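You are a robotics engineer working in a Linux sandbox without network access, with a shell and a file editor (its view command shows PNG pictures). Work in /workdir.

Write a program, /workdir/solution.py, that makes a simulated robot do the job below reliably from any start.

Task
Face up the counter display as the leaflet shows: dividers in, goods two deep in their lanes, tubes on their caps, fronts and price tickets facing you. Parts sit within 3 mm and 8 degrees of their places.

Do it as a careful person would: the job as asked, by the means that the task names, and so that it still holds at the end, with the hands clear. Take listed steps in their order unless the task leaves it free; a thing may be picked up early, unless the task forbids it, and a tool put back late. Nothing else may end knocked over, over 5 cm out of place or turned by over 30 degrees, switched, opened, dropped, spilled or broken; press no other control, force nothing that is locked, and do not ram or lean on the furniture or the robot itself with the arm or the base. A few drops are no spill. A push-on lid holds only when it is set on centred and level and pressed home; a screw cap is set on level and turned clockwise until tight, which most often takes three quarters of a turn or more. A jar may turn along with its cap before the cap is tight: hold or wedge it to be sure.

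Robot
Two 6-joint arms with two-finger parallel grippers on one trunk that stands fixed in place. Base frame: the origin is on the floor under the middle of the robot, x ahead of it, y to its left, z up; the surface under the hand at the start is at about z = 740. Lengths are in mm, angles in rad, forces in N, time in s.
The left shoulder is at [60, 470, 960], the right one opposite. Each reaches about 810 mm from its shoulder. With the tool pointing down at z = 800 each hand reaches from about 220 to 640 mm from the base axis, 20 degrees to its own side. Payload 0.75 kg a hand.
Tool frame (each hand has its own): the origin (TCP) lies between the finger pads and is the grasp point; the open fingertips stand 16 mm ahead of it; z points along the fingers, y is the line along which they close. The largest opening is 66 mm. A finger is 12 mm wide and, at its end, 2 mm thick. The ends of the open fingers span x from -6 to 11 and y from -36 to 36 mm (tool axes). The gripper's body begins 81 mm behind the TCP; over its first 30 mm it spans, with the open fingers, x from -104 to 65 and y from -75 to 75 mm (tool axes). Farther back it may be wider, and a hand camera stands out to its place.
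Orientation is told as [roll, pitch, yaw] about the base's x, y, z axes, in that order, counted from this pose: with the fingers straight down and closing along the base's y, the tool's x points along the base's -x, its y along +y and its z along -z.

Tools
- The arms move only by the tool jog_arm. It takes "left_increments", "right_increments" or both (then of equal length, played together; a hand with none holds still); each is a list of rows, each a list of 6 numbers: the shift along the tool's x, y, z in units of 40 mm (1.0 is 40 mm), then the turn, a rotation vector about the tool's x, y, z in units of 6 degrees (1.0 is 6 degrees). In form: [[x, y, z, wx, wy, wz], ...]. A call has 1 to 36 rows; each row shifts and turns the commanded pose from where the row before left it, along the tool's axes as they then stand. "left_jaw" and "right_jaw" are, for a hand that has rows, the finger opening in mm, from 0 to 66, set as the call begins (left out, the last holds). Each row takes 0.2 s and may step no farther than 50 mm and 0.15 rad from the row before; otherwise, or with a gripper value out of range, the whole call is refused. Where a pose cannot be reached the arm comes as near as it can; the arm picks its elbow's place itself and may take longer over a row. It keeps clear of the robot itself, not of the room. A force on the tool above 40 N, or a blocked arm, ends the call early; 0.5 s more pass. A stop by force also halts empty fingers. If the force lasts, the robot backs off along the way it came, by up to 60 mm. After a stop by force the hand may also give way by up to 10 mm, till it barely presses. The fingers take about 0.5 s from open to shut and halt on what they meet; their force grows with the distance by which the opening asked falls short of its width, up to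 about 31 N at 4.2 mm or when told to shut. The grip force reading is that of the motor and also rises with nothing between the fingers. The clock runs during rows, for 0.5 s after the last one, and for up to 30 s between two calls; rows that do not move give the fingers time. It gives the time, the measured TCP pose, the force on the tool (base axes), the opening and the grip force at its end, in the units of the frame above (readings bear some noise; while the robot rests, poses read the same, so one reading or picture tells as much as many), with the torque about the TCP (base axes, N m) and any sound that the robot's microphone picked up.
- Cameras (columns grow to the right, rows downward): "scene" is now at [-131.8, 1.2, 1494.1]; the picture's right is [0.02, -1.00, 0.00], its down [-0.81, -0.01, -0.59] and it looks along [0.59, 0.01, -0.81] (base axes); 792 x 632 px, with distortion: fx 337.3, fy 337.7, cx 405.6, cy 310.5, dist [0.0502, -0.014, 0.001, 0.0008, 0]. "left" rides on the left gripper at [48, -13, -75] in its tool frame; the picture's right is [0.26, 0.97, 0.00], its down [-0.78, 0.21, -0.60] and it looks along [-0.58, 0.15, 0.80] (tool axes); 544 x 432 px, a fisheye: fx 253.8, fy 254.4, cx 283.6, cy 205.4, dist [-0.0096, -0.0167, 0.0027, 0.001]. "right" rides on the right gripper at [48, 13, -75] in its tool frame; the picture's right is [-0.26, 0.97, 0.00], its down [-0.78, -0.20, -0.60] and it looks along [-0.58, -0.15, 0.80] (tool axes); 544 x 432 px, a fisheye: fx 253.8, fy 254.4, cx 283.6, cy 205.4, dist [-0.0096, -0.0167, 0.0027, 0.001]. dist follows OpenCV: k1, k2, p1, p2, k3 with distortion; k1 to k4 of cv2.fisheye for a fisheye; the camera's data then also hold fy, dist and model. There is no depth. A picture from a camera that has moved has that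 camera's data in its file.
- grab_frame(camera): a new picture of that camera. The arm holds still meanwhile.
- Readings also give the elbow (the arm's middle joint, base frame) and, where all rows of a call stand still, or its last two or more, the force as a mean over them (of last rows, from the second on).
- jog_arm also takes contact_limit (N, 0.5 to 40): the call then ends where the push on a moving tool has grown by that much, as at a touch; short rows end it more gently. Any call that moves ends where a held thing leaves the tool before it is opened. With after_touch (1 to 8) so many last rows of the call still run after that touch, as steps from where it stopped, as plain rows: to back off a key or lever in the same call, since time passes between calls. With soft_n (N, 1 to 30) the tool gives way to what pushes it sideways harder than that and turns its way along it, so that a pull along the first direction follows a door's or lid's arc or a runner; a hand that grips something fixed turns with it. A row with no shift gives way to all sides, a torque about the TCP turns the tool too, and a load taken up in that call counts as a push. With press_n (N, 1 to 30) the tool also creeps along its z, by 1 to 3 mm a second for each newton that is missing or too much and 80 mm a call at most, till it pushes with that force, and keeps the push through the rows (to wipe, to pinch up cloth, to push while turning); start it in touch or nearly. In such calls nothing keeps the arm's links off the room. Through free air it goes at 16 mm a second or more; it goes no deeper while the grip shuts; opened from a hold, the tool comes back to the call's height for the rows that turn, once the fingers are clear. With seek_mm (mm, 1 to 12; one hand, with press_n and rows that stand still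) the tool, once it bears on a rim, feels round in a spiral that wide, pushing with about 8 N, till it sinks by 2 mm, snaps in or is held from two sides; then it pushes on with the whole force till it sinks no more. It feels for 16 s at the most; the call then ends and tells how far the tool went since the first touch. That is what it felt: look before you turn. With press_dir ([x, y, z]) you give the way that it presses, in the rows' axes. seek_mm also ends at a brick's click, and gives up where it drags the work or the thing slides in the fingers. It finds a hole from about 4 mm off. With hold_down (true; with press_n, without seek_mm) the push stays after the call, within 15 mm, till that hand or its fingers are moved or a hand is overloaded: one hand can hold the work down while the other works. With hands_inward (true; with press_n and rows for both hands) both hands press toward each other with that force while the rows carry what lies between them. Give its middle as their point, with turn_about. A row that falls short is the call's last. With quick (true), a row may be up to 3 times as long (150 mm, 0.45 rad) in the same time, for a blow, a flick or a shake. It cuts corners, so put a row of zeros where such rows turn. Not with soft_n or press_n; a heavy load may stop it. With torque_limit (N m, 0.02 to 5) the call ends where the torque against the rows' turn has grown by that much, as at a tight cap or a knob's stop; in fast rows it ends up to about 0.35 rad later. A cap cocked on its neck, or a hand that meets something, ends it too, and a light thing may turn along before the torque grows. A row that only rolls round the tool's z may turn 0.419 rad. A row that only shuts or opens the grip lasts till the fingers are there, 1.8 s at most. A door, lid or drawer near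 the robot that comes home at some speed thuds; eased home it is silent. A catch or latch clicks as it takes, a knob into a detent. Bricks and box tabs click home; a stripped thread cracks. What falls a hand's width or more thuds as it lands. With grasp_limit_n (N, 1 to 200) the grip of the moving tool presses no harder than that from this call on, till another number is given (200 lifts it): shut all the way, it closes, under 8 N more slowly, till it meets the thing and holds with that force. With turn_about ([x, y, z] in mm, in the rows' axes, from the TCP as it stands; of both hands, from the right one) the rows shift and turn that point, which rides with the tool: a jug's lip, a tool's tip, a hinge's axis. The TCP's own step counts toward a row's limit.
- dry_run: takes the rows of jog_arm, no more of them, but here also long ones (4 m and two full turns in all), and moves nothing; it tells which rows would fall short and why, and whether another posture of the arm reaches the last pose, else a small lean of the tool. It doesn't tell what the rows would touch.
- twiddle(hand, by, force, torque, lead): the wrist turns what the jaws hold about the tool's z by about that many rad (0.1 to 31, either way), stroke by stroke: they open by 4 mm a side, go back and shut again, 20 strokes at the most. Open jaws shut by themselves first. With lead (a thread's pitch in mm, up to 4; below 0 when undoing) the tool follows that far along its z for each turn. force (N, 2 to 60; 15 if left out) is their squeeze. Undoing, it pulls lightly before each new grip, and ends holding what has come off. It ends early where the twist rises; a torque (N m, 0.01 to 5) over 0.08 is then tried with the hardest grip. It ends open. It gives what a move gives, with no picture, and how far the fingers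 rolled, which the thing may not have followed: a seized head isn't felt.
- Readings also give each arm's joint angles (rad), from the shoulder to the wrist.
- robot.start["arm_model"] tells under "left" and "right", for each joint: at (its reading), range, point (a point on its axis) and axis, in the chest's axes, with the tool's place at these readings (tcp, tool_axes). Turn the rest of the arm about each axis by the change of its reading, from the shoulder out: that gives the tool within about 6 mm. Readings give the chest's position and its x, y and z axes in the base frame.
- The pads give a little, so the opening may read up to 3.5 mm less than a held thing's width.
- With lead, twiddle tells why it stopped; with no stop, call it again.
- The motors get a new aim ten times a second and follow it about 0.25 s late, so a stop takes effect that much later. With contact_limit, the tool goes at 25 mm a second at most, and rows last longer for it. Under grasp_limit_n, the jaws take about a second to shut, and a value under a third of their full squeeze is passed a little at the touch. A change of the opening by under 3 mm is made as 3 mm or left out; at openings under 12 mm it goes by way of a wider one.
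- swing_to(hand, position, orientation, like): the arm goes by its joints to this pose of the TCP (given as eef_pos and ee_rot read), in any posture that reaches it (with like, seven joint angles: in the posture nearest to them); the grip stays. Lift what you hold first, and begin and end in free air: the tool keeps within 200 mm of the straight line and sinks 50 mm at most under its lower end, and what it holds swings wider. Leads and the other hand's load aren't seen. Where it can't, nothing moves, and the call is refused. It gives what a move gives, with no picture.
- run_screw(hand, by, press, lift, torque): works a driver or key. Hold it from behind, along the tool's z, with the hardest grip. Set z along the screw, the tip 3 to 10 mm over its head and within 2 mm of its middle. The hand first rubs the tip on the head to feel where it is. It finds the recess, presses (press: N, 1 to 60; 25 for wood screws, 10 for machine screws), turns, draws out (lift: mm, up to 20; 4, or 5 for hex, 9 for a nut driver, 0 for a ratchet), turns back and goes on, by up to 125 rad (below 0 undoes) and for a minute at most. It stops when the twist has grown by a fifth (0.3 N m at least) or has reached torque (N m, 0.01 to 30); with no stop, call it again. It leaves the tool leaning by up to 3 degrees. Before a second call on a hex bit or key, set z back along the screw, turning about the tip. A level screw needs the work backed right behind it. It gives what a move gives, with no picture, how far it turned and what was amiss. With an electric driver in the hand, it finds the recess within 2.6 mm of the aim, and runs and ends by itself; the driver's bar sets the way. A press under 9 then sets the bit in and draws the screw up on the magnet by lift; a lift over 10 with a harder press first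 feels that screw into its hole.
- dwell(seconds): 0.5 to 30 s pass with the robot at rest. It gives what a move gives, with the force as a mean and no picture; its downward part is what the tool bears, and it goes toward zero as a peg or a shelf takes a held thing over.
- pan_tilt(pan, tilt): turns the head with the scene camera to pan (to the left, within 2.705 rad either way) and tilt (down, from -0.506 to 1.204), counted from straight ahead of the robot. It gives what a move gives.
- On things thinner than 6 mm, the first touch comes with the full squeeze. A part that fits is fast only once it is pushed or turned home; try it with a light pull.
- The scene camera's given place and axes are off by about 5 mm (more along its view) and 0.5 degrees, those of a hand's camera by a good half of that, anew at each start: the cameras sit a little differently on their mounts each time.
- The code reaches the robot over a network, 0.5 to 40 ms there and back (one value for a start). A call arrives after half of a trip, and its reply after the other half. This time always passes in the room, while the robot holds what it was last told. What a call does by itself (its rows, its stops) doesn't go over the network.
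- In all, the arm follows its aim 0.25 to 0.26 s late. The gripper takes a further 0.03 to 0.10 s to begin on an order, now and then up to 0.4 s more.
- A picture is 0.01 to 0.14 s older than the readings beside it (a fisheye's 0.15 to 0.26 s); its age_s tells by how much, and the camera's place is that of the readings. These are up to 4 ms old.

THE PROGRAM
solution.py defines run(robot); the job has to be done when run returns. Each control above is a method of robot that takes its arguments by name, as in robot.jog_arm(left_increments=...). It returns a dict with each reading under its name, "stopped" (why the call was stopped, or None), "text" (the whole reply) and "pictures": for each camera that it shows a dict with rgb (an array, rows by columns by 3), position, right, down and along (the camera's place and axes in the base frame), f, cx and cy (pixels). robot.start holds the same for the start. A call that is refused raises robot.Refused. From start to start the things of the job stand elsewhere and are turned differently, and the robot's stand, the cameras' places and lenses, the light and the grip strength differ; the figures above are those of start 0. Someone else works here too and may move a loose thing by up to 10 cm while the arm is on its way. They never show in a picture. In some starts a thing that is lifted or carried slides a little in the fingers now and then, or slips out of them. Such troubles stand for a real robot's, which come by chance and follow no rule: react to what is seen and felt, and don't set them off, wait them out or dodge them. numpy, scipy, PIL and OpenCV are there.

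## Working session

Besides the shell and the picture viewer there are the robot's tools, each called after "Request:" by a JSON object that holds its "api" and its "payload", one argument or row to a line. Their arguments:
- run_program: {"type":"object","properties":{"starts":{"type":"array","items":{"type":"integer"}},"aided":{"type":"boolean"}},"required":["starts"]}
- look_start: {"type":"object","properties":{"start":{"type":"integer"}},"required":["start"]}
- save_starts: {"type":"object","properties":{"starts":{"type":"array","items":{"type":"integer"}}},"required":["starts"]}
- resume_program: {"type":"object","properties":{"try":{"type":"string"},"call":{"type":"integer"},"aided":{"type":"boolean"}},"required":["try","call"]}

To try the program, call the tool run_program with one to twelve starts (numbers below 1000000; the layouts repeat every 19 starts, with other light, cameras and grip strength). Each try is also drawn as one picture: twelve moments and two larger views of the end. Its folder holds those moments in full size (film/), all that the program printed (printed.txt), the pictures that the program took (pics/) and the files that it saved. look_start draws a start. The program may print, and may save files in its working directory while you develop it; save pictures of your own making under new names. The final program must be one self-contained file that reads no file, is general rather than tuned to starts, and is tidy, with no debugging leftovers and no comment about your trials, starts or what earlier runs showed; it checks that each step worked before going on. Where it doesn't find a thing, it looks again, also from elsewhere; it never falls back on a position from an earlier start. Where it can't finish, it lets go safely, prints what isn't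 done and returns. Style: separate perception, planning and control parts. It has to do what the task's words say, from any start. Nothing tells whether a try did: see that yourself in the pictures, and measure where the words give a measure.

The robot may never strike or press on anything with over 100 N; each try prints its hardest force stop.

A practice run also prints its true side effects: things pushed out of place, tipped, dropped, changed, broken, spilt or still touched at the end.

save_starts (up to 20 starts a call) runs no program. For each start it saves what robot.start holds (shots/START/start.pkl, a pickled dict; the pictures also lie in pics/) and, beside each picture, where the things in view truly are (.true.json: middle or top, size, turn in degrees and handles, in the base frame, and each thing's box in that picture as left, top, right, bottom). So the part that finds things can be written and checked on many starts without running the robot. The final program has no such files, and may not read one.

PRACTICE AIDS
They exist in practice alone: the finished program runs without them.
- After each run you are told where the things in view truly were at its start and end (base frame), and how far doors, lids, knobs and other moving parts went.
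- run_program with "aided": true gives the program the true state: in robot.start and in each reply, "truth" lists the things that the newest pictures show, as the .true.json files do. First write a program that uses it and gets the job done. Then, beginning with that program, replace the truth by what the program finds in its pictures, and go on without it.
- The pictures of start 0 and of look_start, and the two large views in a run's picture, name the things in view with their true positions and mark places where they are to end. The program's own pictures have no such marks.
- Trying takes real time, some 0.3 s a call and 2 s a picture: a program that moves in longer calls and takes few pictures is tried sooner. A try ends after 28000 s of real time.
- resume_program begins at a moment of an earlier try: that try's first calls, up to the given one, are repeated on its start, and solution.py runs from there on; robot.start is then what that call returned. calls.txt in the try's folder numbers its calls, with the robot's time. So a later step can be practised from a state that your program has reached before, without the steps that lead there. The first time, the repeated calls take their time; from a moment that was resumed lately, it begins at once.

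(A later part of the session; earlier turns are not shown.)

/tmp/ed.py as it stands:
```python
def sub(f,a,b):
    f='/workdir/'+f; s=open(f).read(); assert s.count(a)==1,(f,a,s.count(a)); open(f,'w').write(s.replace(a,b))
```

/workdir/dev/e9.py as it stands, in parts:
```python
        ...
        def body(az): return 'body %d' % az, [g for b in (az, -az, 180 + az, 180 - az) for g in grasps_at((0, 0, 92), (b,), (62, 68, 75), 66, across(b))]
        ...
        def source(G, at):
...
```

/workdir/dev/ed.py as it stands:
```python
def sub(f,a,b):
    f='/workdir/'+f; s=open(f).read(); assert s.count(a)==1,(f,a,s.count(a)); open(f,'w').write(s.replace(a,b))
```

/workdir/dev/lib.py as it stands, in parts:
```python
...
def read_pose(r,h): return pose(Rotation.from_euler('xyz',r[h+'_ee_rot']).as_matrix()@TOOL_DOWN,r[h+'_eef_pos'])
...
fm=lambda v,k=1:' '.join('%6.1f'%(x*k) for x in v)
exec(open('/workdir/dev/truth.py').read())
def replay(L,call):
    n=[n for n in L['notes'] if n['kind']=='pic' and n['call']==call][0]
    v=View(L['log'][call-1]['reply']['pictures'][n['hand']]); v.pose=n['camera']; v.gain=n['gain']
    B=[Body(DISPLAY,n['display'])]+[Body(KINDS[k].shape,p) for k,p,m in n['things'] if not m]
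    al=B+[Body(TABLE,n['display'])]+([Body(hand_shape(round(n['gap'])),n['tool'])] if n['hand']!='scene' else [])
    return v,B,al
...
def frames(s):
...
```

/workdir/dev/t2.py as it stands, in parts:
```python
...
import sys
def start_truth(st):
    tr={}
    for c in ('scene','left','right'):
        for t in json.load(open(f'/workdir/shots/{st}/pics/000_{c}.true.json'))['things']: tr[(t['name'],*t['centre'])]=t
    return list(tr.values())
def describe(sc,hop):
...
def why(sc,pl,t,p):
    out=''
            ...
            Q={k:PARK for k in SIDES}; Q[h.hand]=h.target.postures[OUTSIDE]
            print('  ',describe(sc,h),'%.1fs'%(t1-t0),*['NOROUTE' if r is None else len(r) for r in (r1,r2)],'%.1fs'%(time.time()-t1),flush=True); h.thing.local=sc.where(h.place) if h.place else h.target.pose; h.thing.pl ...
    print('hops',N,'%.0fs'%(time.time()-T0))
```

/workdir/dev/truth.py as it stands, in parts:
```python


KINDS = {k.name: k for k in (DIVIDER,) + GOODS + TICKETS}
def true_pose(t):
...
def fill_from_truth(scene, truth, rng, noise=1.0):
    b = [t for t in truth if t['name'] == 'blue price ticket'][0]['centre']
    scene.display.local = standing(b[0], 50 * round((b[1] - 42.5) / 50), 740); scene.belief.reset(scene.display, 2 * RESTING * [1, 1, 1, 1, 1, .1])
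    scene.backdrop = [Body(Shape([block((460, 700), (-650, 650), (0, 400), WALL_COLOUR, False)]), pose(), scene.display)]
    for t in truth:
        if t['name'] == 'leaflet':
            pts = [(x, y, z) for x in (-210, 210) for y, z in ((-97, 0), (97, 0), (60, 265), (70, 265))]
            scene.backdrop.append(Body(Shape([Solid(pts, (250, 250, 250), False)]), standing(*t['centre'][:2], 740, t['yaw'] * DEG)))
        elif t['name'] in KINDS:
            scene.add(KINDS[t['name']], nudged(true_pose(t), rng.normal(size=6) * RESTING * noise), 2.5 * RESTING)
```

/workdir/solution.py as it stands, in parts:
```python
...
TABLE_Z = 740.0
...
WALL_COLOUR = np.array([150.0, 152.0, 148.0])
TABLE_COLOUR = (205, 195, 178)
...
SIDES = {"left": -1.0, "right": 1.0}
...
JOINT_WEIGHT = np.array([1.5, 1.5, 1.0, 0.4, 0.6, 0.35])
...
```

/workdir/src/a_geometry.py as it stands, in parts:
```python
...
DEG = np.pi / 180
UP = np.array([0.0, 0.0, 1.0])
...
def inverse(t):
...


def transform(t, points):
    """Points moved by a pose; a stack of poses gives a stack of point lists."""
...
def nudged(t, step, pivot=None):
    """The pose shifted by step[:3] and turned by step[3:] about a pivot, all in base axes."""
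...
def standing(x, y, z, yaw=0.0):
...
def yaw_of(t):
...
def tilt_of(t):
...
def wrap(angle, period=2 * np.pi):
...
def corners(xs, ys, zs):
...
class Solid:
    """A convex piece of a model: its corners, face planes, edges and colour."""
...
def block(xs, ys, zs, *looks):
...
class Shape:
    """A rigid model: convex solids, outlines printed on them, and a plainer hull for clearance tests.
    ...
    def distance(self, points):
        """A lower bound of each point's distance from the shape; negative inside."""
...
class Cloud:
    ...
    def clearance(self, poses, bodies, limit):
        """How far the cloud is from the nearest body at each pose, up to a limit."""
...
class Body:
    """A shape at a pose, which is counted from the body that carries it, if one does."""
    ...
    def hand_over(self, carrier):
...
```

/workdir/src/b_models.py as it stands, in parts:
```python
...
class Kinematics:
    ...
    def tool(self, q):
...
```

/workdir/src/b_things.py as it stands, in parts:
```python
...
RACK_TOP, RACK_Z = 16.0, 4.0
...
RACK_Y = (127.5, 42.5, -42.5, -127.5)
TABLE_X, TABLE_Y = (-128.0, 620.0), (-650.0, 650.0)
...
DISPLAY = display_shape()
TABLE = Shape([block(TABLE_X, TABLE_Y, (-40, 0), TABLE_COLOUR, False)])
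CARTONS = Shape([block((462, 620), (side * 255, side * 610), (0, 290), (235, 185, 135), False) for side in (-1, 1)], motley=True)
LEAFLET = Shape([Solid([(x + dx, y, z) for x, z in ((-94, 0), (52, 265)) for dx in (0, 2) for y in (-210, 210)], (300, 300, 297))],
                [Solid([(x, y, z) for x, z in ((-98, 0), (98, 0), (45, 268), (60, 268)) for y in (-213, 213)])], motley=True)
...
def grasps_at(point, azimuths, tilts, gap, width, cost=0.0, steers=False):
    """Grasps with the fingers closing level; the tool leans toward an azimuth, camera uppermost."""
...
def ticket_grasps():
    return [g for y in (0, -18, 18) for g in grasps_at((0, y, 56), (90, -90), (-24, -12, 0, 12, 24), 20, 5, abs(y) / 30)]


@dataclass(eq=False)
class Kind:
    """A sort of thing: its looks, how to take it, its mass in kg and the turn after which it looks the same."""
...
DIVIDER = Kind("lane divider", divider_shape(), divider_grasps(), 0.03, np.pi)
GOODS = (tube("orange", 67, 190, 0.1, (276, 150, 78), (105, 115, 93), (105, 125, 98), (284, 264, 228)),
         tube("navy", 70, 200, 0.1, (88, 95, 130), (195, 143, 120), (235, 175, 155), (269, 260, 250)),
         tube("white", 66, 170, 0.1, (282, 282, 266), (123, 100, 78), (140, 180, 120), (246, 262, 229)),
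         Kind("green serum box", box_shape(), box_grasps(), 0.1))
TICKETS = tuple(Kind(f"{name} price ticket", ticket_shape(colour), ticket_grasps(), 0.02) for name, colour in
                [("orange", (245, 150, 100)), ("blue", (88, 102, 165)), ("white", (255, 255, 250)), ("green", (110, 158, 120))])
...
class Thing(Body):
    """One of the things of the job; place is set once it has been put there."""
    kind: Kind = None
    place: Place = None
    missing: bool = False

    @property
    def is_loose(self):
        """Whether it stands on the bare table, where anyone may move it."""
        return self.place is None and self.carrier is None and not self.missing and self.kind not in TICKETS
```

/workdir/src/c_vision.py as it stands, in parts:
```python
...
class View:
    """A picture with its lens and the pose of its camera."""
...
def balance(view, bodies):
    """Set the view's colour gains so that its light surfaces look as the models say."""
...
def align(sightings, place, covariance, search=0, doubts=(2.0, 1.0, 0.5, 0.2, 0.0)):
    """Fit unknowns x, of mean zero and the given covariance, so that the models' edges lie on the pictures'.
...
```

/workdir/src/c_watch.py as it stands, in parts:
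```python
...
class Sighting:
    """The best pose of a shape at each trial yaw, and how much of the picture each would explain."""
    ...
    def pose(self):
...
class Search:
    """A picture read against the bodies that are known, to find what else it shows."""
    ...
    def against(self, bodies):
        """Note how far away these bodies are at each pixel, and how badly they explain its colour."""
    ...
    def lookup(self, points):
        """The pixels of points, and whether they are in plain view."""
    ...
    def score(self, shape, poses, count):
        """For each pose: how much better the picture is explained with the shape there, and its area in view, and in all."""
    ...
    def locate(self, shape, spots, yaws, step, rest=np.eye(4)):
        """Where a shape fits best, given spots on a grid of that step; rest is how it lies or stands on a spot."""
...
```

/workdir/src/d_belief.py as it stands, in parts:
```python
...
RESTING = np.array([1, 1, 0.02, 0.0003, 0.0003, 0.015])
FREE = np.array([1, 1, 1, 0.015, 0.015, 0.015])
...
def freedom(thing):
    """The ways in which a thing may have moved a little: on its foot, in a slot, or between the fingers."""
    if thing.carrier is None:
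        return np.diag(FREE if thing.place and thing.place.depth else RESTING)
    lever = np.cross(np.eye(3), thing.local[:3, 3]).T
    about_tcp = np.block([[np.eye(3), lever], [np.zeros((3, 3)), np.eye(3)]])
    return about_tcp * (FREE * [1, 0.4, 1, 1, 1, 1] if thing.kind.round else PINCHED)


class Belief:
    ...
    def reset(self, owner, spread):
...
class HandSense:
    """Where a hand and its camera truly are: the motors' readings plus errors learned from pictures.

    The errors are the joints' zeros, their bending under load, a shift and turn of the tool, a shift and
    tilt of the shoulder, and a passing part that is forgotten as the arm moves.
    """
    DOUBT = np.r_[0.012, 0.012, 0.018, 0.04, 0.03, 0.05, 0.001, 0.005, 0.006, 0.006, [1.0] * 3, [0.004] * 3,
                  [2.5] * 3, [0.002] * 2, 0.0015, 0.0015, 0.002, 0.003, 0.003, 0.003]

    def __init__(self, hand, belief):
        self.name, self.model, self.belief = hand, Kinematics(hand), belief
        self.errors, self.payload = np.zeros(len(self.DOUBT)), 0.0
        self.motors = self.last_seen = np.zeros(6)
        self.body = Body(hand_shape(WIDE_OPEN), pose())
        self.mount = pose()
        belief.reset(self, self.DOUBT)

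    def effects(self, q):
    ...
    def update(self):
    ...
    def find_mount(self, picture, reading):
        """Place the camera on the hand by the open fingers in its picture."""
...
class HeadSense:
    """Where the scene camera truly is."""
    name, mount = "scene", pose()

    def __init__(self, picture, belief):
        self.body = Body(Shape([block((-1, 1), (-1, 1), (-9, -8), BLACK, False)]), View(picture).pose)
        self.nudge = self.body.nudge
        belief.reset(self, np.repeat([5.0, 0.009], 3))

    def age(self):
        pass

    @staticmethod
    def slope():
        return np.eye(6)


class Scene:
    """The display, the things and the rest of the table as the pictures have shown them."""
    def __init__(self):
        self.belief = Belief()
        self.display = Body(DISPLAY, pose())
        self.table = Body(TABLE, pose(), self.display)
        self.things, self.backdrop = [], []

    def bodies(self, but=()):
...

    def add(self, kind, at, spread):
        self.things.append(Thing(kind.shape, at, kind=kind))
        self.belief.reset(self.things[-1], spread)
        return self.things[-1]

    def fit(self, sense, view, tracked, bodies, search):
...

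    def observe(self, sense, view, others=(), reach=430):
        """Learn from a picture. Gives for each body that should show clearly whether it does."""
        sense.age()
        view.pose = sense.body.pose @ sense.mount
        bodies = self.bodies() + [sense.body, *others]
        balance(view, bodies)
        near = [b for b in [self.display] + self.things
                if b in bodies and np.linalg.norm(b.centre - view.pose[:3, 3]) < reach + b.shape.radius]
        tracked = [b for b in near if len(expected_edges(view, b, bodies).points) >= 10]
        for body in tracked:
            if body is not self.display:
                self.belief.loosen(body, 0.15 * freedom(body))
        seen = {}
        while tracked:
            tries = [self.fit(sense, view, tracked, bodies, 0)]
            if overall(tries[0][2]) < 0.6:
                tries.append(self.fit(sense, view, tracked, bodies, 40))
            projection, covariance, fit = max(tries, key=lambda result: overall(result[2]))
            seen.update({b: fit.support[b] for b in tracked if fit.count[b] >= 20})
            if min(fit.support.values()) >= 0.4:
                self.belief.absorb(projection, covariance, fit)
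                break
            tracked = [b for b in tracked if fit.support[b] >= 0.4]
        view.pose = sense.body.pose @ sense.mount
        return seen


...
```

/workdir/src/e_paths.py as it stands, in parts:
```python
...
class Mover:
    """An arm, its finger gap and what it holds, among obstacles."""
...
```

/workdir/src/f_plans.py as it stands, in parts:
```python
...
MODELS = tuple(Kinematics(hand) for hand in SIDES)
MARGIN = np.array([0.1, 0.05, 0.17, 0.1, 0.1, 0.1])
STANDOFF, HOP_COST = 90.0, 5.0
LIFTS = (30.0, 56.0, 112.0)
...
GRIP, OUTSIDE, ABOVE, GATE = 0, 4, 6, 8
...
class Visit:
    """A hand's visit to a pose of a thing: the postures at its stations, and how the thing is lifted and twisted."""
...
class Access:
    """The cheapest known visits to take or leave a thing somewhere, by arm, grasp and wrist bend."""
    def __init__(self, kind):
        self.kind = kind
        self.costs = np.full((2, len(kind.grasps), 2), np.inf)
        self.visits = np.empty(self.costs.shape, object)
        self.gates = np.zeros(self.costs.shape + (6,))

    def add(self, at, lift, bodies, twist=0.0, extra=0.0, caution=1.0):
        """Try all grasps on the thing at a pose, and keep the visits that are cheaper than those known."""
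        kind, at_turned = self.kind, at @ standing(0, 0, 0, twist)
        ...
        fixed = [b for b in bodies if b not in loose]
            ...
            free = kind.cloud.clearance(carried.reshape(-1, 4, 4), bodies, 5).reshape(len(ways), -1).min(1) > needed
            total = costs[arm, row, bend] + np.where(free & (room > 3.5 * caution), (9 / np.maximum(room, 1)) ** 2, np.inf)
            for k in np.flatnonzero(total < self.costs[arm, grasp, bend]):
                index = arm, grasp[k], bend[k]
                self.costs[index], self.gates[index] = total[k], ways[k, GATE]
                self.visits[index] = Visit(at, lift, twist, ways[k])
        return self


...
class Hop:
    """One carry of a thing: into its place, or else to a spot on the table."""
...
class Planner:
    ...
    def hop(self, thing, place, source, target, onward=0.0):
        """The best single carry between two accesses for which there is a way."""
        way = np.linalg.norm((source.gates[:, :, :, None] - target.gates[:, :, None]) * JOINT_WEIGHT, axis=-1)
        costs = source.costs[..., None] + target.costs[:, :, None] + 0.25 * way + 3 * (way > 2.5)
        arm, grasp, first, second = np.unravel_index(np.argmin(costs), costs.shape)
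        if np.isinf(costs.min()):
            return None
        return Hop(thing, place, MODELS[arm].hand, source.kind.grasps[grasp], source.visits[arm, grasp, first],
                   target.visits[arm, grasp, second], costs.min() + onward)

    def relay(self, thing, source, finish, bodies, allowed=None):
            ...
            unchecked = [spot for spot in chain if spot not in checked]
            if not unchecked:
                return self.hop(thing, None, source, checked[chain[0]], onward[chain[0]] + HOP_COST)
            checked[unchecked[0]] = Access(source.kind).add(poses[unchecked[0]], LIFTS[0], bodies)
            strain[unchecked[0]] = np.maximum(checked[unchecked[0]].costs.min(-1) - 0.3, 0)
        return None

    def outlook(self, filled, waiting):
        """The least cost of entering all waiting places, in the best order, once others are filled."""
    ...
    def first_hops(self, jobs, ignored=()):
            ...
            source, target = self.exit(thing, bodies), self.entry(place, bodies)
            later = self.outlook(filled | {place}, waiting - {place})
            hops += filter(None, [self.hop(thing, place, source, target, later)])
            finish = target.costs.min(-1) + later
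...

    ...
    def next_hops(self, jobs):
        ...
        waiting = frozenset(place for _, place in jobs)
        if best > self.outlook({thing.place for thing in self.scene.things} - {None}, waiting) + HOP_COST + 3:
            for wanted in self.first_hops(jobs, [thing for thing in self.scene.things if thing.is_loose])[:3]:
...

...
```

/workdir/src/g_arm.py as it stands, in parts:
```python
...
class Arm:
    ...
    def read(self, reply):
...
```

```bash
cd /workdir/dev; OMP_NUM_THREADS=1 python s1.py 1 4 5 8 > /dev/null 2>&1
```

```text
(no output)
```

View /workdir/v/a.png

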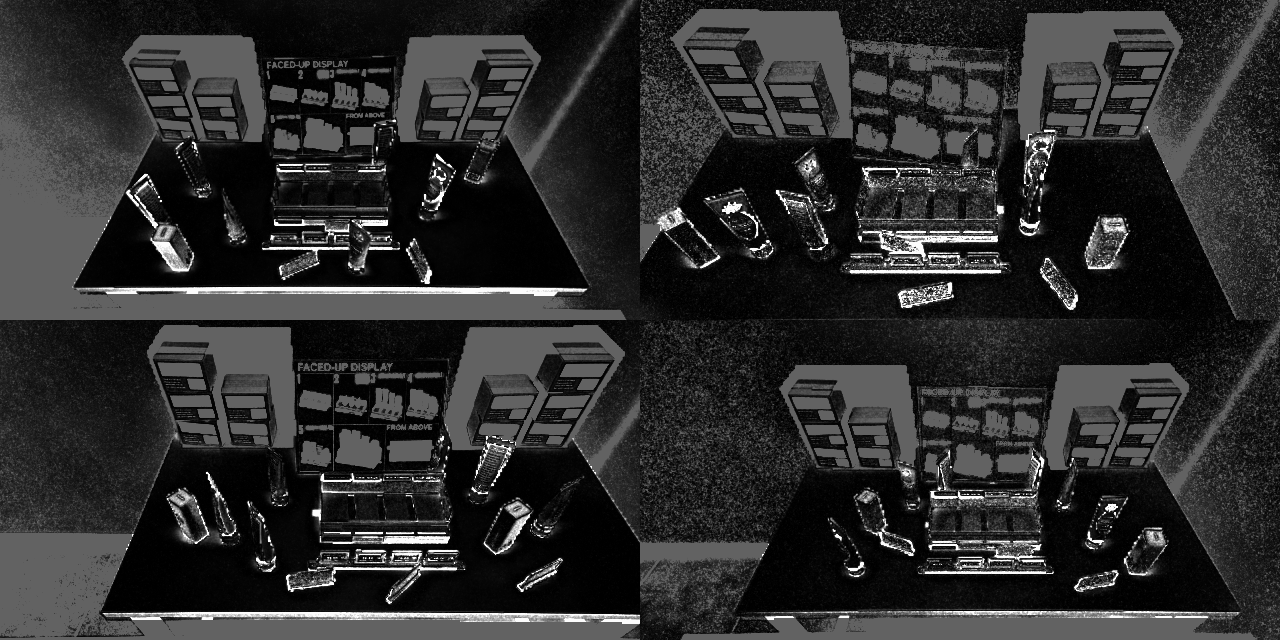

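```bash
cd /workdir && python - <<'EOF'
exec(open('/workdir/dev/ed.py').read()); f='src/b_things.py'
sub(f,"TABLE = Shape([block(TABLE_X, TABLE_Y, (-40, 0), TABLE_COLOUR, False)])","TABLE = Shape([block(TABLE_X, TABLE_Y, (-1, 0), TABLE_COLOUR, False)], [block(TABLE_X, TABLE_Y, (-60, 0))])")
sub(f,'''    """One of the things of the job; place is set once it has been put there."""
    kind: Kind = None
    place: Place = None
    missing: bool = False
''','''    """One of the things of the job; place is set once it has been put there.

    votes is the pictures' evidence for each trial yaw; confirmed tells that a hand's camera has seen it well.
    """
    kind: Kind = None
    place: Place = None
    missing: bool = False
    votes: np.ndarray = None
    confirmed: bool = False
''')
f='src/d_belief.py'
sub(f,'''        self.things, self.backdrop = [], []
''','''        self.backdrop = [Body(CARTONS, pose(), self.display)]
        self.things = [Thing(kind.shape, pose(), kind=kind, missing=True) for kind in STOCK]
''')
sub(f,'''    def add(self, kind, at, spread):
        self.things.append(Thing(kind.shape, at, kind=kind))
        self.belief.reset(self.things[-1], spread)
        return self.things[-1]
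''','''    def settle(self, body, at, spread):
        """Believe a body to be at a pose, within so many mm, whatever was believed before."""
        body.local = at
        self.belief.reset(body, spread * (freedom(body) if isinstance(body, Thing) else RESTING * [1, 1, 1, 1, 1, 0.15]))
''')
sub('src/b_things.py','''@dataclass(eq=False)
class Place:''','''STOCK = TICKETS + 2 * (GOODS[0], GOODS[1], GOODS[3]) + 3 * (DIVIDER,) + 2 * (GOODS[2],)


@dataclass(eq=False)
class Place:''')
sub('src/b_things.py',''']))


STOCK''',''']))
STOCK''') if ']))\n\n\nSTOCK' in open('/workdir/src/b_things.py').read() else None
sub('src/b_things.py','''])


STOCK''','''])
STOCK''')
EOF
cat > src/d_finder.py <<'EOF'


# ======================================================================
# Perception: finding things
# ======================================================================

WELL_SEEN = 0.5
CLEAR_LEAD = 3000.0
CLOSE_RANGE = 480.0
BARE_TABLE = Body(Shape([block((200, 1000), (-1000, 1000), (700, TABLE_Z), TABLE_COLOUR)]), pose())


def spot_grid(xs, ys, step):
    return corners(np.arange(xs[0], xs[1] + 1, step), np.arange(ys[0], ys[1] + 1, step), (0,))


def trial_yaws(kind):
    return YAWS[YAWS < kind.period - 0.01]


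def is_sure(thing):
    """Whether a thing has been seen from close by, and no other way round fits the pictures nearly as well."""
    if thing.missing or not thing.confirmed or thing.votes is None:
        return thing.confirmed and not thing.missing
    yaws = trial_yaws(thing.kind)
    rivals = np.abs(wrap(yaws - yaws[np.argmax(thing.votes)], thing.kind.period)) > 0.7
    return thing.votes.max() - thing.votes[rivals].max() > CLEAR_LEAD


class Finder:
    """Finds the display and the things in pictures, and notices when a thing is no longer where it was."""

    def __init__(self, scene):
        self.scene = scene

    def find_display(self, sense, view):
        """Look for the display, and the leaflet behind it, in a picture of the whole table."""
        scene = self.scene
        balance(view, [Body(TABLE, standing(380, 0, TABLE_Z))])
        spots = spot_grid((260, 520), (-460, 460), 20) + TABLE_Z * UP
        found = Search(view).against([BARE_TABLE]).locate(DISPLAY, spots, np.linspace(-0.3, 0.3, 7), 20)
        scene.settle(scene.display, found.pose, 15)
        if found.quality < 2 or scene.observe(sense, view).get(scene.display, 0) < 0.6:
            return False
        spots = transform(scene.display.pose, spot_grid((340, 560), (-260, 260), 20))
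        found = Search(view).against(scene.bodies()).locate(LEAFLET, spots, np.linspace(-0.45, 0.45, 15), 20)
        leaflet = Body(LEAFLET, found.pose)

        def place(x):
            leaflet.local = nudged(found.pose, x)
        align([(view, [leaflet], scene.bodies() + [leaflet])], place, np.diag((12 * RESTING * [1, 1, 1, 1, 1, 0.3]) ** 2))
        leaflet.hand_over(scene.display)
        scene.backdrop.append(leaflet)
        return True

    def look(self, sense, view, others=(), thorough=False):
        """Learn from a picture; check again on what fits it badly, or, if thorough, on all that is not sure."""
        scene = self.scene
        seen = scene.observe(sense, view, others)
        doubtful = [thing for thing in scene.things if thing.carrier is None and (
            seen.get(thing, 1) < WELL_SEEN or thorough and not is_sure(thing))]
        if doubtful:
            search, before = Search(view), [(thing.local, thing.missing) for thing in doubtful]
            for thing in sorted(doubtful, key=lambda thing: thing.missing):
                search.against(scene.bodies(but=[thing]) + [sense.body, *others])
                if not thing.missing and thing.is_loose:
                    self.check(search, thing, seen.get(thing, 0))
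                if thing.missing:
                    self.seek(search, thing)
            if any(thing.local is not local or thing.missing != missing for thing, (local, missing) in zip(doubtful, before)):
                seen = scene.observe(sense, view, others)
        for thing in scene.things:
            if view.fisheye and seen.get(thing, 0) >= WELL_SEEN and np.linalg.norm(thing.centre - view.pose[:3, 3]) < CLOSE_RANGE:
                thing.confirmed = True
        return seen

    def check(self, search, thing, support):
        """Weigh which way a loose thing is turned; it counts as missing if it is nowhere near."""
        _, shown, whole = search.score(thing.shape, thing.pose, 500)
        if shown < 0.45 * whole or search.view.fisheye and np.linalg.norm(thing.centre - search.view.pose[:3, 3]) > 1.3 * CLOSE_RANGE:
            return
        span = 4 if support >= WELL_SEEN else 24
        spots = thing.pose[:3, 3] + spot_grid((-span, span), (-span, span), 8)
        yaws = trial_yaws(thing.kind)
        found = search.locate(thing.shape, spots, yaws, 8)
        if support < WELL_SEEN and found.gains.max() < 0.5 * shown:
            thing.missing = True
            return
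        thing.votes = found.gains + (0 if thing.votes is None else thing.votes)
        best = found.poses[np.argmax(thing.votes)]
        if support < WELL_SEEN or abs(wrap(yaw_of(best) - yaw_of(thing.pose), thing.kind.period)) > 0.4:
            self.scene.settle(thing, best, 5)

    def seek(self, search, thing):
        """Look for a missing thing: a ticket in the rack, anything else all over the table."""
        scene, shape = self.scene, thing.shape
        if thing.kind in TICKETS:
            poses = scene.display.pose @ standing(0, np.array(RACK_Y), RACK_Z)
            gains, shown, whole = search.score(shape, poses, 2500)
            best = np.argmax(gains)
            found = Sighting(poses, gains, gains[best] / max(shown[best], 1), shown[best] / whole[best])
        else:
            spots = spot_grid((TABLE_X[0] + 12, 420), (TABLE_Y[0] + 12, TABLE_Y[1] - 12), 10)
            spots = transform(scene.display.pose, spots[DISPLAY.hull.distance(spots + 10 * UP) > 3])
            at, shown = search.lookup(spots[:, None] + np.c_[[0.3, 1.0, 1.4, 1.7]] * shape.centre)
            spots = spots[(search.surprise[at] * shown).max(1) > 3]
            found = search.locate(shape, spots, trial_yaws(thing.kind), 10) if len(spots) else None
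        if found is not None and found.quality > 1.5 and found.share > 0.35:
            thing.missing, thing.confirmed, thing.place = False, False, None
            thing.votes = None if thing.kind in TICKETS else found.gains
            scene.settle(thing, found.pose, 1.5 if thing.kind in TICKETS else 5)
EOF
python - <<'EOF'
exec(open('/workdir/dev/ed.py').read()); f='src/d_belief.py'
sub(f,"others=(), reach=430):","others=()):")
sub(f,'''        near = [b for b in [self.display] + self.things
                if b in bodies and np.linalg.norm(b.centre - view.pose[:3, 3]) < reach + b.shape.radius]''','''        near = [b for b in [self.display] + self.things
                if b in bodies and np.linalg.norm(b.centre - view.pose[:3, 3]) < sense.range + b.shape.radius]''')
sub(f,'''    name, mount = "scene", pose()''','''    name, mount, range = "scene", pose(), np.inf''')
sub(f,'''                  [2.5] * 3, [0.002] * 2, 0.0015, 0.0015, 0.002, 0.003, 0.003, 0.003]
''','''                  [2.5] * 3, [0.002] * 2, 0.0015, 0.0015, 0.002, 0.003, 0.003, 0.003]
    range = 430.0
''')
sub(f,'''        return np.diag(FREE if thing.place and thing.place.depth else RESTING)''','''        return np.diag(FREE if thing.kind in TICKETS or thing.place and thing.place.depth else RESTING)''')
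sub('dev/truth.py','''    scene.backdrop = [Body(Shape([block((460, 700), (-650, 650), (0, 400), WALL_COLOUR, False)]), pose(), scene.display)]
''','''    scene.backdrop = scene.backdrop[:1]; scene.things = []
''')
sub('dev/truth.py','''            pts = [(x, y, z) for x in (-210, 210) for y, z in ((-97, 0), (97, 0), (60, 265), (70, 265))]
            scene.backdrop.append(Body(Shape([Solid(pts, (250, 250, 250), False)]), standing(*t['centre'][:2], 740, t['yaw'] * DEG)))
''','''            scene.backdrop.append(Body(LEAFLET, true_pose(t)))
''')
sub('dev/truth.py','''            scene.add(KINDS[t['name']], nudged(true_pose(t), rng.normal(size=6) * RESTING * noise), 2.5 * RESTING)''','''            k = KINDS[t['name']]; scene.things.append(Thing(k.shape, pose(), kind=k, confirmed=True)); scene.settle(scene.things[-1], nudged(true_pose(t), rng.normal(size=6) * RESTING * noise), 2.5)''')
EOF
cat > dev/s4.py <<'EOF'
exec(open('lib.py').read()); import sys
def short(b): return ''.join(w[0] for w in b.kind.name.split())
for s in map(int,sys.argv[1:]):
    L,F=frames(s); tr=F[0][1]['truth']; sc=Scene(); fi=Finder(sc); t0=time.time(); H={h:HandSense(h,sc.belief) for h in SIDES}
    for h in H: H[h].find_mount(L['start']['pictures'][h],read_pose(L['start'],h))
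    head=HeadSense(F[0][1]['pictures']['scene'],sc.belief); sv=View(F[0][1]['pictures']['scene']); ok=fi.find_display(head,sv)
    def report(tag):
        out=[]; D=sc.display.pose; b=[t for t in tr if t['name']=='blue price ticket'][0]['centre']; off=D[:2,3]-[b[0],b[1]-42.5]
        for th in sc.things:
            if th.missing: out.append(short(th)+':MISSING'); continue
            t=min([t for t in tr if t['name']==th.kind.name],key=lambda t:np.linalg.norm(th.pose[:2,3]-t['centre'][:2])); e=np.linalg.norm(th.pose[:2,3]-off-t['centre'][:2]); y=wrap(yaw_of(th.pose)-(t['yaw']+90)*DEG,th.kind.period)/DEG
            if e>5 or abs(y)>6 or tag=='end' and not is_sure(th): out.append('%s:e%.0f,y%.0f%s'%(short(th),e,y,' sure' if is_sure(th) else '' if th.confirmed else ' unconf'))
        print('  ',tag,off.round(1),' | '.join(out),'%.0fs'%(time.time()-t0),flush=True)
    def hand(i,th):
        c,r=F[i]; H[c].motors=L['notes'][i-1]['motors']; H[c].update(); return fi.look(H[c],View(r['pictures'][c]),thorough=th)
    print(s,ok,[round(hand(i,False).get(sc.display,0),2) for i in (1,5)]); fi.look(head,sv,thorough=True); report('scene')
    for i in (1,2,3,4,5,6,7,8): hand(i,True)
    report('end')
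EOF
cd dev; (OMP_NUM_THREADS=1 python s4.py 0 1 2 3 4 > /tmp/a.txt 2>&1 & OMP_NUM_THREADS=1 python s4.py 5 6 7 8 9 > /tmp/b.txt 2>&1; wait); cat /tmp/a.txt /tmp/b.txt
```

```text
0 True [np.float64(0.84), np.float64(0.84)]
   scene [5.5 1.4] gsb:MISSING | wt:e3,y8 unconf 7s
   end [5.8 1.3] gsb:e2,y-1 | wt:e2,y0 13s
1 True [np.float64(0.78), np.float64(0.84)]
   scene [ 4.1 -2.9] ot:e0,y6 unconf | ld:e2,y-9 unconf | wt:MISSING 6s
   end [ 4.4 -3. ] wt:e2,y10 unconf 13s
2 True [np.float64(0.85), np.float64(0.77)]
   scene [ 1.1 -4.3] wt:e3,y-7 unconf 7s
   end [ 1.8 -4.5]  12s
3 True [np.float64(0.88), np.float64(0.73)]
   scene [ 3.6 -4.6] wt:e1,y7 unconf 6s
   end [ 3.6 -4.3] gsb:e2,y-1 | gsb:e1,y0 | wt:e1,y-6 sure 13s
4 True [np.float64(0.83), np.float64(0.86)]
   scene [ 6.3 -1.1] gsb:e3,y-179 unconf | wt:MISSING 7s
   end [ 6.6 -0.6] gsb:e2,y-179 | gsb:e2,y0 15s
5 True [np.float64(0.9), np.float64(0.79)]
   scene [5.3 3.5]  7s
   end [5.2 2.8] gsb:e1,y0 12s
6 True [np.float64(0.78), np.float64(0.69)]
   scene [3. 0.] gsb:e4,y86 unconf | ld:e9,y-6 unconf | wt:e5,y10 unconf 6s
   end [ 3.5 -0.3] gsb:e1,y180 13s
7 True [np.float64(0.88), np.float64(0.8)]
   scene [-0.6  0.9] wpt:MISSING | nt:MISSING | ld:MISSING 6s
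   end [-0.   0.5] nt:e12,y6 14s
8 True [np.float64(0.89), np.float64(0.85)]
   scene [-1.2  4.3] ot:e5,y-1 unconf | nt:MISSING | nt:MISSING 6s
   end [-0.8  4.4] nt:e0,y14 unconf | ld:e5,y1 sure 16s
9 True [np.float64(0.78), np.float64(0.79)]
   scene [-1.9  4.8] nt:MISSING 6s
   end [-1.9  4.7] gsb:e6,y2 sure 15s
```

```bash
cd /workdir && python - <<'EOF'
exec(open('/workdir/dev/ed.py').read()); f='src/f_plans.py'
sub(f,"(9 / np.maximum(room, 1)) ** 2, np.inf)","(9.5 / np.maximum(room, 1)) ** 3, np.inf)")
sub(f,'''        """The best single carry between two accesses for which there is a way."""
        way = np.linalg.norm((source.gates[:, :, :, None] - target.gates[:, :, None]) * JOINT_WEIGHT, axis=-1)
        costs = source.costs[..., None] + target.costs[:, :, None] + 0.25 * way + 3 * (way > 2.5)
        arm, grasp, first, second = np.unravel_index(np.argmin(costs), costs.shape)
        if np.isinf(costs.min()):
            return None
        return Hop(thing, place, MODELS[arm].hand, source.kind.grasps[grasp], source.visits[arm, grasp, first],
                   target.visits[arm, grasp, second], costs.min() + onward)
''','''        """The best single carry between two accesses that does not tip the thing far on its way."""
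        costs, hops = source.costs[..., None] + target.costs[:, :, None], []
        for arm, index, first, second in np.argwhere(np.isfinite(costs) & (costs < costs.min() + 6)):
            grasp, visits = source.kind.grasps[index], (source.visits[arm, index, first], target.visits[arm, index, second])
            way = np.linspace(*(visit.postures[GATE] for visit in visits), 9)
            tilts = tilt_of(MODELS[arm].tool(way) @ inverse(grasp.pose))
            swing = (tilts.max() - tilts[[0, -1]].max()) / (0.3 if grasp.steers else 0.55)
            cost = costs[arm, index, first, second] + 0.25 * np.linalg.norm((way[-1] - way[0]) * JOINT_WEIGHT) + swing ** 2
            if swing < 2:
                hops.append(Hop(thing, place, MODELS[arm].hand, grasp, *visits, cost + onward))
        return min(hops, key=lambda hop: hop.cost, default=None)
''')
sub(f,'''            if not unchecked:
                return self.hop(thing, None, source, checked[chain[0]], onward[chain[0]] + HOP_COST)
            checked[unchecked[0]] = Access(source.kind).add(poses[unchecked[0]], LIFTS[0], bodies)
            strain[unchecked[0]] = np.maximum(checked[unchecked[0]].costs.min(-1) - 0.3, 0)
''','''            if unchecked:
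                checked[unchecked[0]] = Access(source.kind).add(poses[unchecked[0]], LIFTS[0], bodies)
                strain[unchecked[0]] = np.maximum(checked[unchecked[0]].costs - 0.3, 0)
                continue
            hop = self.hop(thing, None, source, checked[chain[0]], onward[chain[0]] + HOP_COST)
            if hop is not None:
                return hop
            crowding[chain[0]] = np.inf
''')
sub(f,"strain[unchecked[0]] = np.maximum(checked[unchecked[0]].costs - 0.3, 0)","strain[unchecked[0]] = np.maximum(checked[unchecked[0]].costs.min(-1) - 0.3, 0)")
sub(f,'''        self.gates = np.zeros(self.costs.shape + (6,))
''','')
sub(f,'''                self.costs[index], self.gates[index] = total[k], ways[k, GATE]
                self.visits[index] = Visit(at, lift, twist, ways[k])
''','''                self.costs[index], self.visits[index] = total[k], Visit(at, lift, twist, ways[k])
''')
sub('src/b_things.py','''    return [g for y in (0, -18, 18) for g in grasps_at((0, y, 56), (90, -90), (-24, -12, 0, 12, 24), 20, 5, abs(y) / 30)]
''','''    """Grasps of the top edge with just the fingertips."""
    grasps = [g for y in (0, -18, 18) for tilt in range(-48, 49, 12)
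              for g in grasps_at((0, y, 40), (90, -90), (tilt,), 20, 5, abs(y) / 30 + (tilt / 40) ** 2)]
    return [replace(g, pose=g.pose @ pose(None, (0, 0, -16))) for g in grasps]
''')
EOF
cd dev; (OMP_NUM_THREADS=1 python t2.py 6 1 > /tmp/a.txt 2>&1 & OMP_NUM_THREADS=1 python t2.py 8 > /tmp/b.txt 2>&1; wait); cat /tmp/a.txt /tmp/b.txt
```

```text
start 6 15 [ 408. -100.]
   lane divider        [339.  11.]   -> groove 3         ( 168  -80    0) r h 47 tilt  0 az 180 lift  30 tw   0 lean  0 room 27 21 cost  2.6 3.5s 3 3 0.4s
   navy tube           [ 451. -125.] -> spot             ( -31 -374   74) r h201 tilt 12 az  90 lift  30 tw   0 lean  0 room 30 30 cost  7.4 13.2s 1 2 2.1s
   lane divider        [ 356. -108.] -> groove 2         ( 168    0  180) r h 47 tilt 30 az 180 lift  30 tw   0 lean  0 room 20 22 cost  1.4 0.8s 1 2 0.1s
   lane divider        [340. 151.]   -> spot             ( -66  212  -87) l h 47 tilt  0 az 180 lift  30 tw   0 lean  0 room 30 30 cost  7.1 1.1s 1 1 0.1s
   lane divider        [342. 112.]   -> groove 1         ( 168   80  180) r h 47 tilt 42 az 180 lift  30 tw   0 lean  0 room 19 15 cost  2.5 0.2s 1 2 0.1s
   navy tube           [ 377. -474.] -> back of lane 2   ( 194   40    0) r h 92 tilt 56 az   0 lift  30 tw   0 lean  0 room 30 20 cost  3.4 2.3s 2 3 0.7s
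   orange tube         [496. 178.]   -> back of lane 1   ( 194  120    0) l h 92 tilt 62 az 105 lift  30 tw   0 lean  0 room 30 14 cost  2.7 1.1s 3 2 0.3s
   white tube          [526. 418.]   -> spot             (   8  299  -10) l h171 tilt 25 az  90 lift  30 tw   0 lean  0 room 30 30 cost  8.2 3.6s 2 1 0.1s
   white tube          [416. 199.]   -> back of lane 3   ( 194  -40    0) r h164 tilt 74 az  90 lift  30 tw   0 lean  0 room 30 21 cost  2.8 0.7s 1 2 0.3s
   green serum box     [ 391. -380.] -> back of lane 4   ( 194 -120    0) r h116 tilt 62 az  90 lift  30 tw   0 lean  0 room 30 30 cost  1.0 0.1s 2 2 0.3s
   orange tube         [ 545. -554.] -> front of lane 1  ( 137  120    0) r h 92 tilt 56 az  15 lift  30 tw   0 lean  0 room 30 19 cost 10.3 2.3s 3 3 0.8s
   navy tube           [594. 315.]   -> spot             ( -59  253  -49) l h 92 tilt 68 az  90 lift  30 tw   0 lean  0 room 30 17 cost 16.2 1.7s 1 2 0.1s
   navy tube           [349. 153.]   -> front of lane 2  ( 137   40    0) r h194 tilt 74 az  90 lift  30 tw   0 lean  0 room 25 11 cost 10.7 0.8s 1 2 0.2s
   white tube          [ 513. -420.] -> front of lane 3  ( 137  -40    0) r h164 tilt 50 az  90 lift  30 tw   0 lean  0 room 30 19 cost 12.7 0.3s 2 3 1.0s
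   green serum box     [360. 333.]   -> spot             ( -49  264   80) l h116 tilt 12 az 180 lift  30 tw   0 lean  0 room 30 30 cost 23.1 1.2s 1 1 0.0s
   green serum box     [359. 164.]   -> front of lane 4  ( 137 -120    0) r h116 tilt 74 az   0 lift  30 tw   0 lean  0 room 30  4 cost 18.8 0.2s 1 2 0.1s
   blue price ticket   [408. -57.]   -> slot 2           (  82   40    0) r h 56 tilt  0 az  90 lift  30 tw   0 lean 18 room 28 12 cost 10.7 6.0s 1 1 0.1s
   white price ticket  [408.  28.]   -> slot 3           (  82  -40    0) r h 56 tilt 12 az  90 lift  30 tw   0 lean 18 room 28 15 cost  8.1 1.4s 1 2 0.1s
   green price ticket  [ 408. -142.] -> slot 4           (  82 -120    0) r h 53 tilt 36 az  90 lift  30 tw   0 lean 12 room 14 11 cost  5.7 0.9s 1 2 0.1s
   orange price ticket [ 408. -227.] -> slot 1           (  82  120    0) r h 56 tilt 12 az  90 lift  30 tw   0 lean 18 room 28 13 cost  3.9 0.4s 1 2 0.1s
hops 20 49s
start 1 15 [408.   0.]
   lane divider        [ 346. -231.] -> groove 3         ( 168  -80    0) r h 47 tilt 30 az   0 lift  30 tw   0 lean  0 room 20 22 cost  2.9 2.3s 2 2 0.3s
   lane divider        [330.  83.]   -> groove 1         ( 168   80  180) l h 47 tilt 20 az   0 lift  30 tw   0 lean  0 room 29 19 cost  3.4 1.1s 2 2 0.1s
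   lane divider        [450. -35.]   -> groove 2         ( 168    0    0) l h 47 tilt 42 az   0 lift  30 tw   0 lean  0 room  9 15 cost  5.1 0.3s 1 2 0.3s
   navy tube           [ 520. -287.] -> back of lane 2   ( 194   40    0) r h 92 tilt 62 az  30 lift  30 tw   0 lean  0 room 30 14 cost  4.2 2.7s 2 2 0.2s
   white tube          [337. -67.]   -> spot             ( -28 -278 -110) r h171 tilt  0 az  90 lift  30 tw   0 lean  0 room 30 30 cost  8.6 10.0s 2 1 0.1s
   white tube          [ 380. -278.] -> back of lane 3   ( 194  -40    0) r h 92 tilt 56 az  60 lift  30 tw   0 lean  0 room 20 13 cost  3.3 1.1s 2 2 0.2s
   green serum box     [350. 395.]   -> spot             ( -72  166    3) l h116 tilt 12 az 180 lift  30 tw   0 lean  0 room 30 30 cost  7.3 1.7s 1 2 0.1s
   green serum box     [336. 166.]   -> back of lane 4   ( 194 -120    0) r h116 tilt 74 az  90 lift  30 tw   0 lean  0 room 26 30 cost  1.7 0.5s 3 3 0.4s
   orange tube         [614. 401.]   -> spot             ( 230  425   33) l h 92 tilt 56 az  30 lift  30 tw   0 lean  0 room 30 30 cost  7.3 2.6s 1 1 0.1s
   orange tube         [638. 425.]   -> back of lane 1   ( 194  120    0) l h 92 tilt 68 az  90 lift  30 tw   0 lean  0 room 30 15 cost  0.9 0.4s 3 2 2.3s
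   green serum box     [ 681. -467.] -> spot             ( 248 -463   58) r h116 tilt 62 az  90 lift  30 tw   0 lean  0 room 30 30 cost  9.3 2.8s 1 1 0.0s
   green serum box     [ 656. -463.] -> front of lane 4  ( 137 -120    0) r h116 tilt 62 az   0 lift  30 tw   0 lean  0 room 30 17 cost  3.9 0.9s 2 3 0.5s
   white tube          [432. 263.]   -> spot             (  14  288   80) l h171 tilt  0 az  90 lift  30 tw   0 lean  0 room 30 30 cost  9.4 1.6s 1 1 0.0s
   white tube          [422. 288.]   -> front of lane 3  ( 137  -40    0) l h 92 tilt 62 az 150 lift  30 tw   0 lean  0 room 30 11 cost  3.9 0.9s 2 2 0.1s
   navy tube           [447. 462.]   -> spot             ( 162  444  125) l h 92 tilt 56 az 180 lift  30 tw   0 lean  0 room 30 30 cost  8.2 2.5s 1 2 0.1s
   navy tube           [570. 444.]   -> front of lane 2  ( 137   40    0) l h194 tilt 62 az  90 lift  30 tw   0 lean  0 room 30 16 cost  3.3 0.6s 2 3 0.4s
   orange tube         [ 713. -161.] -> spot             ( -67   15   94) r h184 tilt 62 az  90 lift  30 tw -50 lean  0 room 30 30 cost 12.9 1.2s 1 2 0.2s
   orange tube         [341.  15.]   -> front of lane 1  ( 137  120    0) l h184 tilt 62 az  90 lift  30 tw   0 lean  0 room 30 17 cost  2.6 0.6s 1 2 0.2s
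   blue price ticket   [408.  43.]   -> slot 2           (  82   40    0) l h 56 tilt  0 az  90 lift  30 tw   0 lean 18 room 28 12 cost 10.8 5.8s 2 1 0.1s
   white price ticket  [408. 128.]   -> slot 3           (  82  -40    0) l h 56 tilt 12 az  90 lift  30 tw   0 lean 18 room 28 15 cost  8.3 1.5s 1 2 0.1s
   green price ticket  [408. -42.]   -> slot 4           (  82 -120    0) r h 53 tilt 36 az  90 lift  30 tw   0 lean 12 room 14 11 cost  5.7 0.9s 1 2 0.1s
   orange price ticket [ 408. -127.] -> slot 1           (  82  120    0) l h 53 tilt 36 az  90 lift  30 tw   0 lean 12 room 27 17 cost  3.6 0.4s 2 2 0.1s
hops 22 48s
start 8 15 [408. -50.]
   lane divider        [ 355. -346.] -> groove 3         ( 168  -80    0) r h 47 tilt 30 az   0 lift  30 tw   0 lean  0 room 30 22 cost  1.6 2.6s 1 2 0.1s
   lane divider        [491. 211.]   -> groove 1         ( 168   80    0) l h 47 tilt 30 az   0 lift  30 tw   0 lean  0 room 14 17 cost  3.3 1.1s 1 2 0.1s
   lane divider        [ 455. -134.] -> groove 2         ( 168    0  180) r h 47 tilt 42 az 180 lift  30 tw   0 lean  0 room  9 23 cost  4.1 0.3s 2 2 0.8s
   white tube          [ 664. -316.] -> back of lane 3   ( 194  -40    0) r h 92 tilt 68 az 165 lift  30 tw   0 lean  0 room 30 15 cost  4.6 2.9s 2 3 0.9s
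   navy tube           [674.  74.]   -> spot             ( 147  503  -22) l h194 tilt 74 az  90 lift 112 tw  18 lean  0 room 30 20 cost 12.6 13.7s 1 3 0.2s
   navy tube           [555. 453.]   -> back of lane 2   ( 194   40    0) l h 92 tilt 56 az 150 lift  30 tw   0 lean  0 room 30  9 cost  4.6 1.0s 2 2 0.2s
   orange tube         [406. 313.]   -> back of lane 1   ( 194  120    0) l h 92 tilt 68 az 120 lift  30 tw   0 lean  0 room 30 15 cost  1.9 0.4s 2 2 0.9s
   green serum box     [ 417. -475.] -> back of lane 4   ( 194 -120    0) r h116 tilt 74 az   0 lift  30 tw   0 lean  0 room 30  4 cost 19.4 0.3s 1 3 0.3s
   green serum box     [573. 290.]   -> spot             ( -73  168   99) l h116 tilt  0 az   0 lift  30 tw   0 lean  0 room 30 30 cost 10.2 3.1s 1 2 0.1s
   green serum box     [335. 118.]   -> front of lane 4  ( 137 -120    0) r h116 tilt 62 az   0 lift  30 tw   0 lean  0 room 21 17 cost  4.2 1.2s 1 2 0.1s
   white tube          [672. 183.]   -> front of lane 3  ( 137  -40    0) l h 92 tilt 62 az 150 lift  30 tw   0 lean  0 room 30 11 cost  4.9 1.1s 1 3 0.3s
   navy tube           [ 677. -203.] -> spot             ( -67  -68   72) r h194 tilt 62 az  90 lift  30 tw  35 lean  0 room 25 30 cost 13.2 2.3s 1 3 0.3s
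   navy tube           [ 341. -118.] -> front of lane 2  ( 137   40    0) l h194 tilt 62 az  90 lift  30 tw   0 lean  0 room 30 16 cost  5.1 0.8s 1 2 0.1s
   orange tube         [ 503. -378.] -> spot             ( -73 -162   39) r h 92 tilt 68 az  90 lift  30 tw   0 lean  0 room 30 30 cost  8.0 2.1s 1 2 0.1s
   orange tube         [ 335. -212.] -> front of lane 1  ( 137  120    0) l h184 tilt 74 az  90 lift  30 tw   0 lean  0 room 19 17 cost  2.9 0.4s 1 2 0.2s
   blue price ticket   [408.  -8.]   -> slot 2           (  82   40    0) r h 56 tilt 12 az  90 lift  30 tw   0 lean 18 room 26 12 cost 10.9 5.9s 1 1 0.1s
   green price ticket  [408. -93.]   -> slot 4           (  82 -120    0) r h 53 tilt 36 az  90 lift  30 tw   0 lean 12 room 14 11 cost  8.5 1.3s 1 2 0.1s
   white price ticket  [408.  77.]   -> slot 3           (  82  -40    0) l h 55 tilt 24 az  90 lift  30 tw   0 lean 21 room 27 16 cost  7.3 0.9s 1 2 0.1s
   orange price ticket [ 408. -178.] -> slot 1           (  82  120    0) r h 55 tilt 24 az  90 lift  30 tw   0 lean 18 room 27  9 cost  4.8 0.4s 1 2 0.1s
hops 19 47s
```

```bash
cd /workdir && python - <<'EOF'
exec(open('/workdir/dev/ed.py').read()); f='src/f_plans.py'
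sub(f,"STANDOFF, HOP_COST = 90.0, 5.0","STANDOFF, HOP_COST, ORDER_WEIGHT = 90.0, 5.0, 2.5")
sub(f,"            later = self.outlook(filled | {place}, waiting - {place})\n","            later = ORDER_WEIGHT * self.outlook(filled | {place}, waiting - {place}) + (ORDER_WEIGHT - 1) * target.costs.min(initial=40)\n")
sub(f,"if best > self.outlook(","if best > ORDER_WEIGHT * self.outlook(")
sub('dev/t2.py',"            print('  ',describe(sc,h)","""            rm=[Mover(m,sc.bodies(but=[h.thing]),h.grasp.gap).clearance(v.postures).min() for v in (h.source,h.target)]
            if os.environ.get('V') or min(rm)<8 or r1 is None or r2 is None or abs(h.source.twist)>.7 or h.source.lift>60: print('  ',describe(sc,h)""")
sub('dev/t2.py',"flush=True); h.thing.local","flush=True)\n            if min(rm)<6 and os.environ.get('V'): [why(sc,pl,t,p) for t,p in jobs]\n            h.thing.local")
sub('dev/t2.py',"def start_truth(st):\n    tr={}\n","def start_truth(st):\n    tr={}\n    for t in sum([r['truth'] for c,r in frames(st)[1]],[]) if st<10 else []: tr[(t['name'],*t['centre'])]=t\n")
EOF
cd dev; (OMP_NUM_THREADS=1 python t2.py 0 1 2 3 4 5 6 7 9 > /tmp/a.txt 2>&1 & OMP_NUM_THREADS=1 python t2.py 8 10 11 12 13 14 15 16 17 18 > /tmp/b.txt 2>&1; wait); cat /tmp/a.txt /tmp/b.txt
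```

```text
start 0 15 [408. -50.]
hops 20 33s
start 1 15 [408.   0.]
   orange tube         [ 713. -161.] -> spot             ( -67   15   94) r h184 tilt 62 az  90 lift  30 tw -50 lean  0 room 30 30 cost 14.1 1.1s 1 2 0.3s
hops 22 47s
start 2 15 [ 358. -150.]
   orange tube         [ 446. -473.] -> front of lane 1  ( 137  120    0) r h 92 tilt 68 az 165 lift  30 tw   0 lean  0 room 30  7 cost  7.2 1.2s 2 4 1.9s
hops 20 46s
start 3 15 [358. 100.]
hops 19 45s
start 4 15 [358. 100.]
  STUCK
      white tube [625.   0.] -127 front of lane 3  | src [inf inf] tgt [inf inf] | src [inf inf] tgt [inf inf] | src [2.74 4.8 ] tgt [0.18 0.42]
hops 19 55s
start 5 15 [ 408. -150.]
   navy tube           [ 628. -425.] -> back of lane 2   ( 194   40    0) r h 92 tilt 68 az 165 lift  30 tw   0 lean  0 room 30  7 cost 10.0 1.7s 2 3 0.7s
   orange tube         [ 687. -306.] -> front of lane 1  ( 137  120    0) r h184 tilt 50 az  90 lift 112 tw  35 lean  0 room 23 14 cost  9.0 1.1s 2 3 0.3s
hops 21 50s
start 6 15 [ 408. -100.]
hops 21 47s
start 7 15 [ 358. -300.]
   navy tube           [ 618. -336.] -> spot             ( 111  270  102) r h201 tilt 25 az  90 lift 112 tw   0 lean  0 room 27 30 cost 14.0 21.5s 2 2 0.2s
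   orange tube         [ 667. -560.] -> spot             ( -71  -38 -162) r h 92 tilt 68 az  75 lift  30 tw   0 lean  0 room 30 25 cost 10.7 7.3s NOROUTE 2 5.0s
hops 20 90s
start 9 15 [ 358. -100.]
   white tube          [ 562. -376.] -> back of lane 3   ( 194  -40    0) r h 92 tilt 62 az  15 lift  30 tw   0 lean  0 room 20  7 cost  5.8 0.9s 2 2 0.3s
hops 19 40s
start 8 15 [408. -50.]
   navy tube           [674.  74.]   -> spot             ( 147  503  -22) l h194 tilt 74 az  90 lift 112 tw  18 lean  0 room 30 20 cost 17.6 14.6s 1 3 0.3s
   green serum box     [ 417. -475.] -> back of lane 4   ( 194 -120    0) r h116 tilt 74 az   0 lift  30 tw   0 lean  0 room 30  4 cost 44.9 0.4s 1 3 0.3s
hops 19 46s
start 10 15 [408. -50.]
hops 21 38s
start 11 15 [408. -50.]
   navy tube           [635. 404.]   -> back of lane 2   ( 194   40    0) l h 92 tilt 68 az 165 lift  30 tw   0 lean  0 room 30  7 cost  9.5 1.3s 2 2 0.5s
   green serum box     [ 498. -431.] -> back of lane 4   ( 194 -120    0) r h116 tilt 74 az   0 lift  30 tw   0 lean  0 room 30  4 cost 44.2 0.4s 2 3 0.8s
hops 23 42s
start 12 15 [ 358. -100.]
   navy tube           [ 614. -267.] -> spot             ( 263 -319  -30) r h201 tilt 25 az  90 lift 112 tw   0 lean  0 room 30 30 cost  7.9 1.4s 1 1 0.0s
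hops 20 40s
start 13 15 [408.  50.]
   lane divider        [455. 200.]   -> groove 2         ( 168    0    0) l h 47 tilt 30 az   0 lift  30 tw   0 lean  0 room  7 22 cost  6.5 1.2s 1 2 0.1s
   green serum box     [ 503. -433.] -> back of lane 4   ( 194 -120    0) r h116 tilt 74 az   0 lift  30 tw   0 lean  0 room 30  4 cost 44.1 0.3s 2 3 0.4s
hops 23 58s
start 14 15 [358. 100.]
   orange tube         [353. 437.]   -> back of lane 1   ( 194  120    0) l h 92 tilt 56 az 165 lift  30 tw   0 lean  0 room 21  7 cost  6.8 0.5s 2 2 0.2s
hops 20 41s
start 15 15 [358. 100.]
   lane divider        [407.  74.]   -> groove 3         ( 168  -80  180) l h 47 tilt 20 az   0 lift  30 tw   0 lean  0 room  7 19 cost  5.0 0.3s 1 1 0.0s
  STUCK
      white tube [638.  -2.] 165 front of lane 3  | src [inf inf] tgt [inf inf] | src [inf inf] tgt [inf inf] | src [ inf 2.88] tgt [0.18 0.42]
hops 18 48s
start 16 15 [358. 100.]
hops 22 47s
start 17 15 [358. 100.]
hops 20 40s
start 18 15 [ 358. -150.]
hops 18 33s
```

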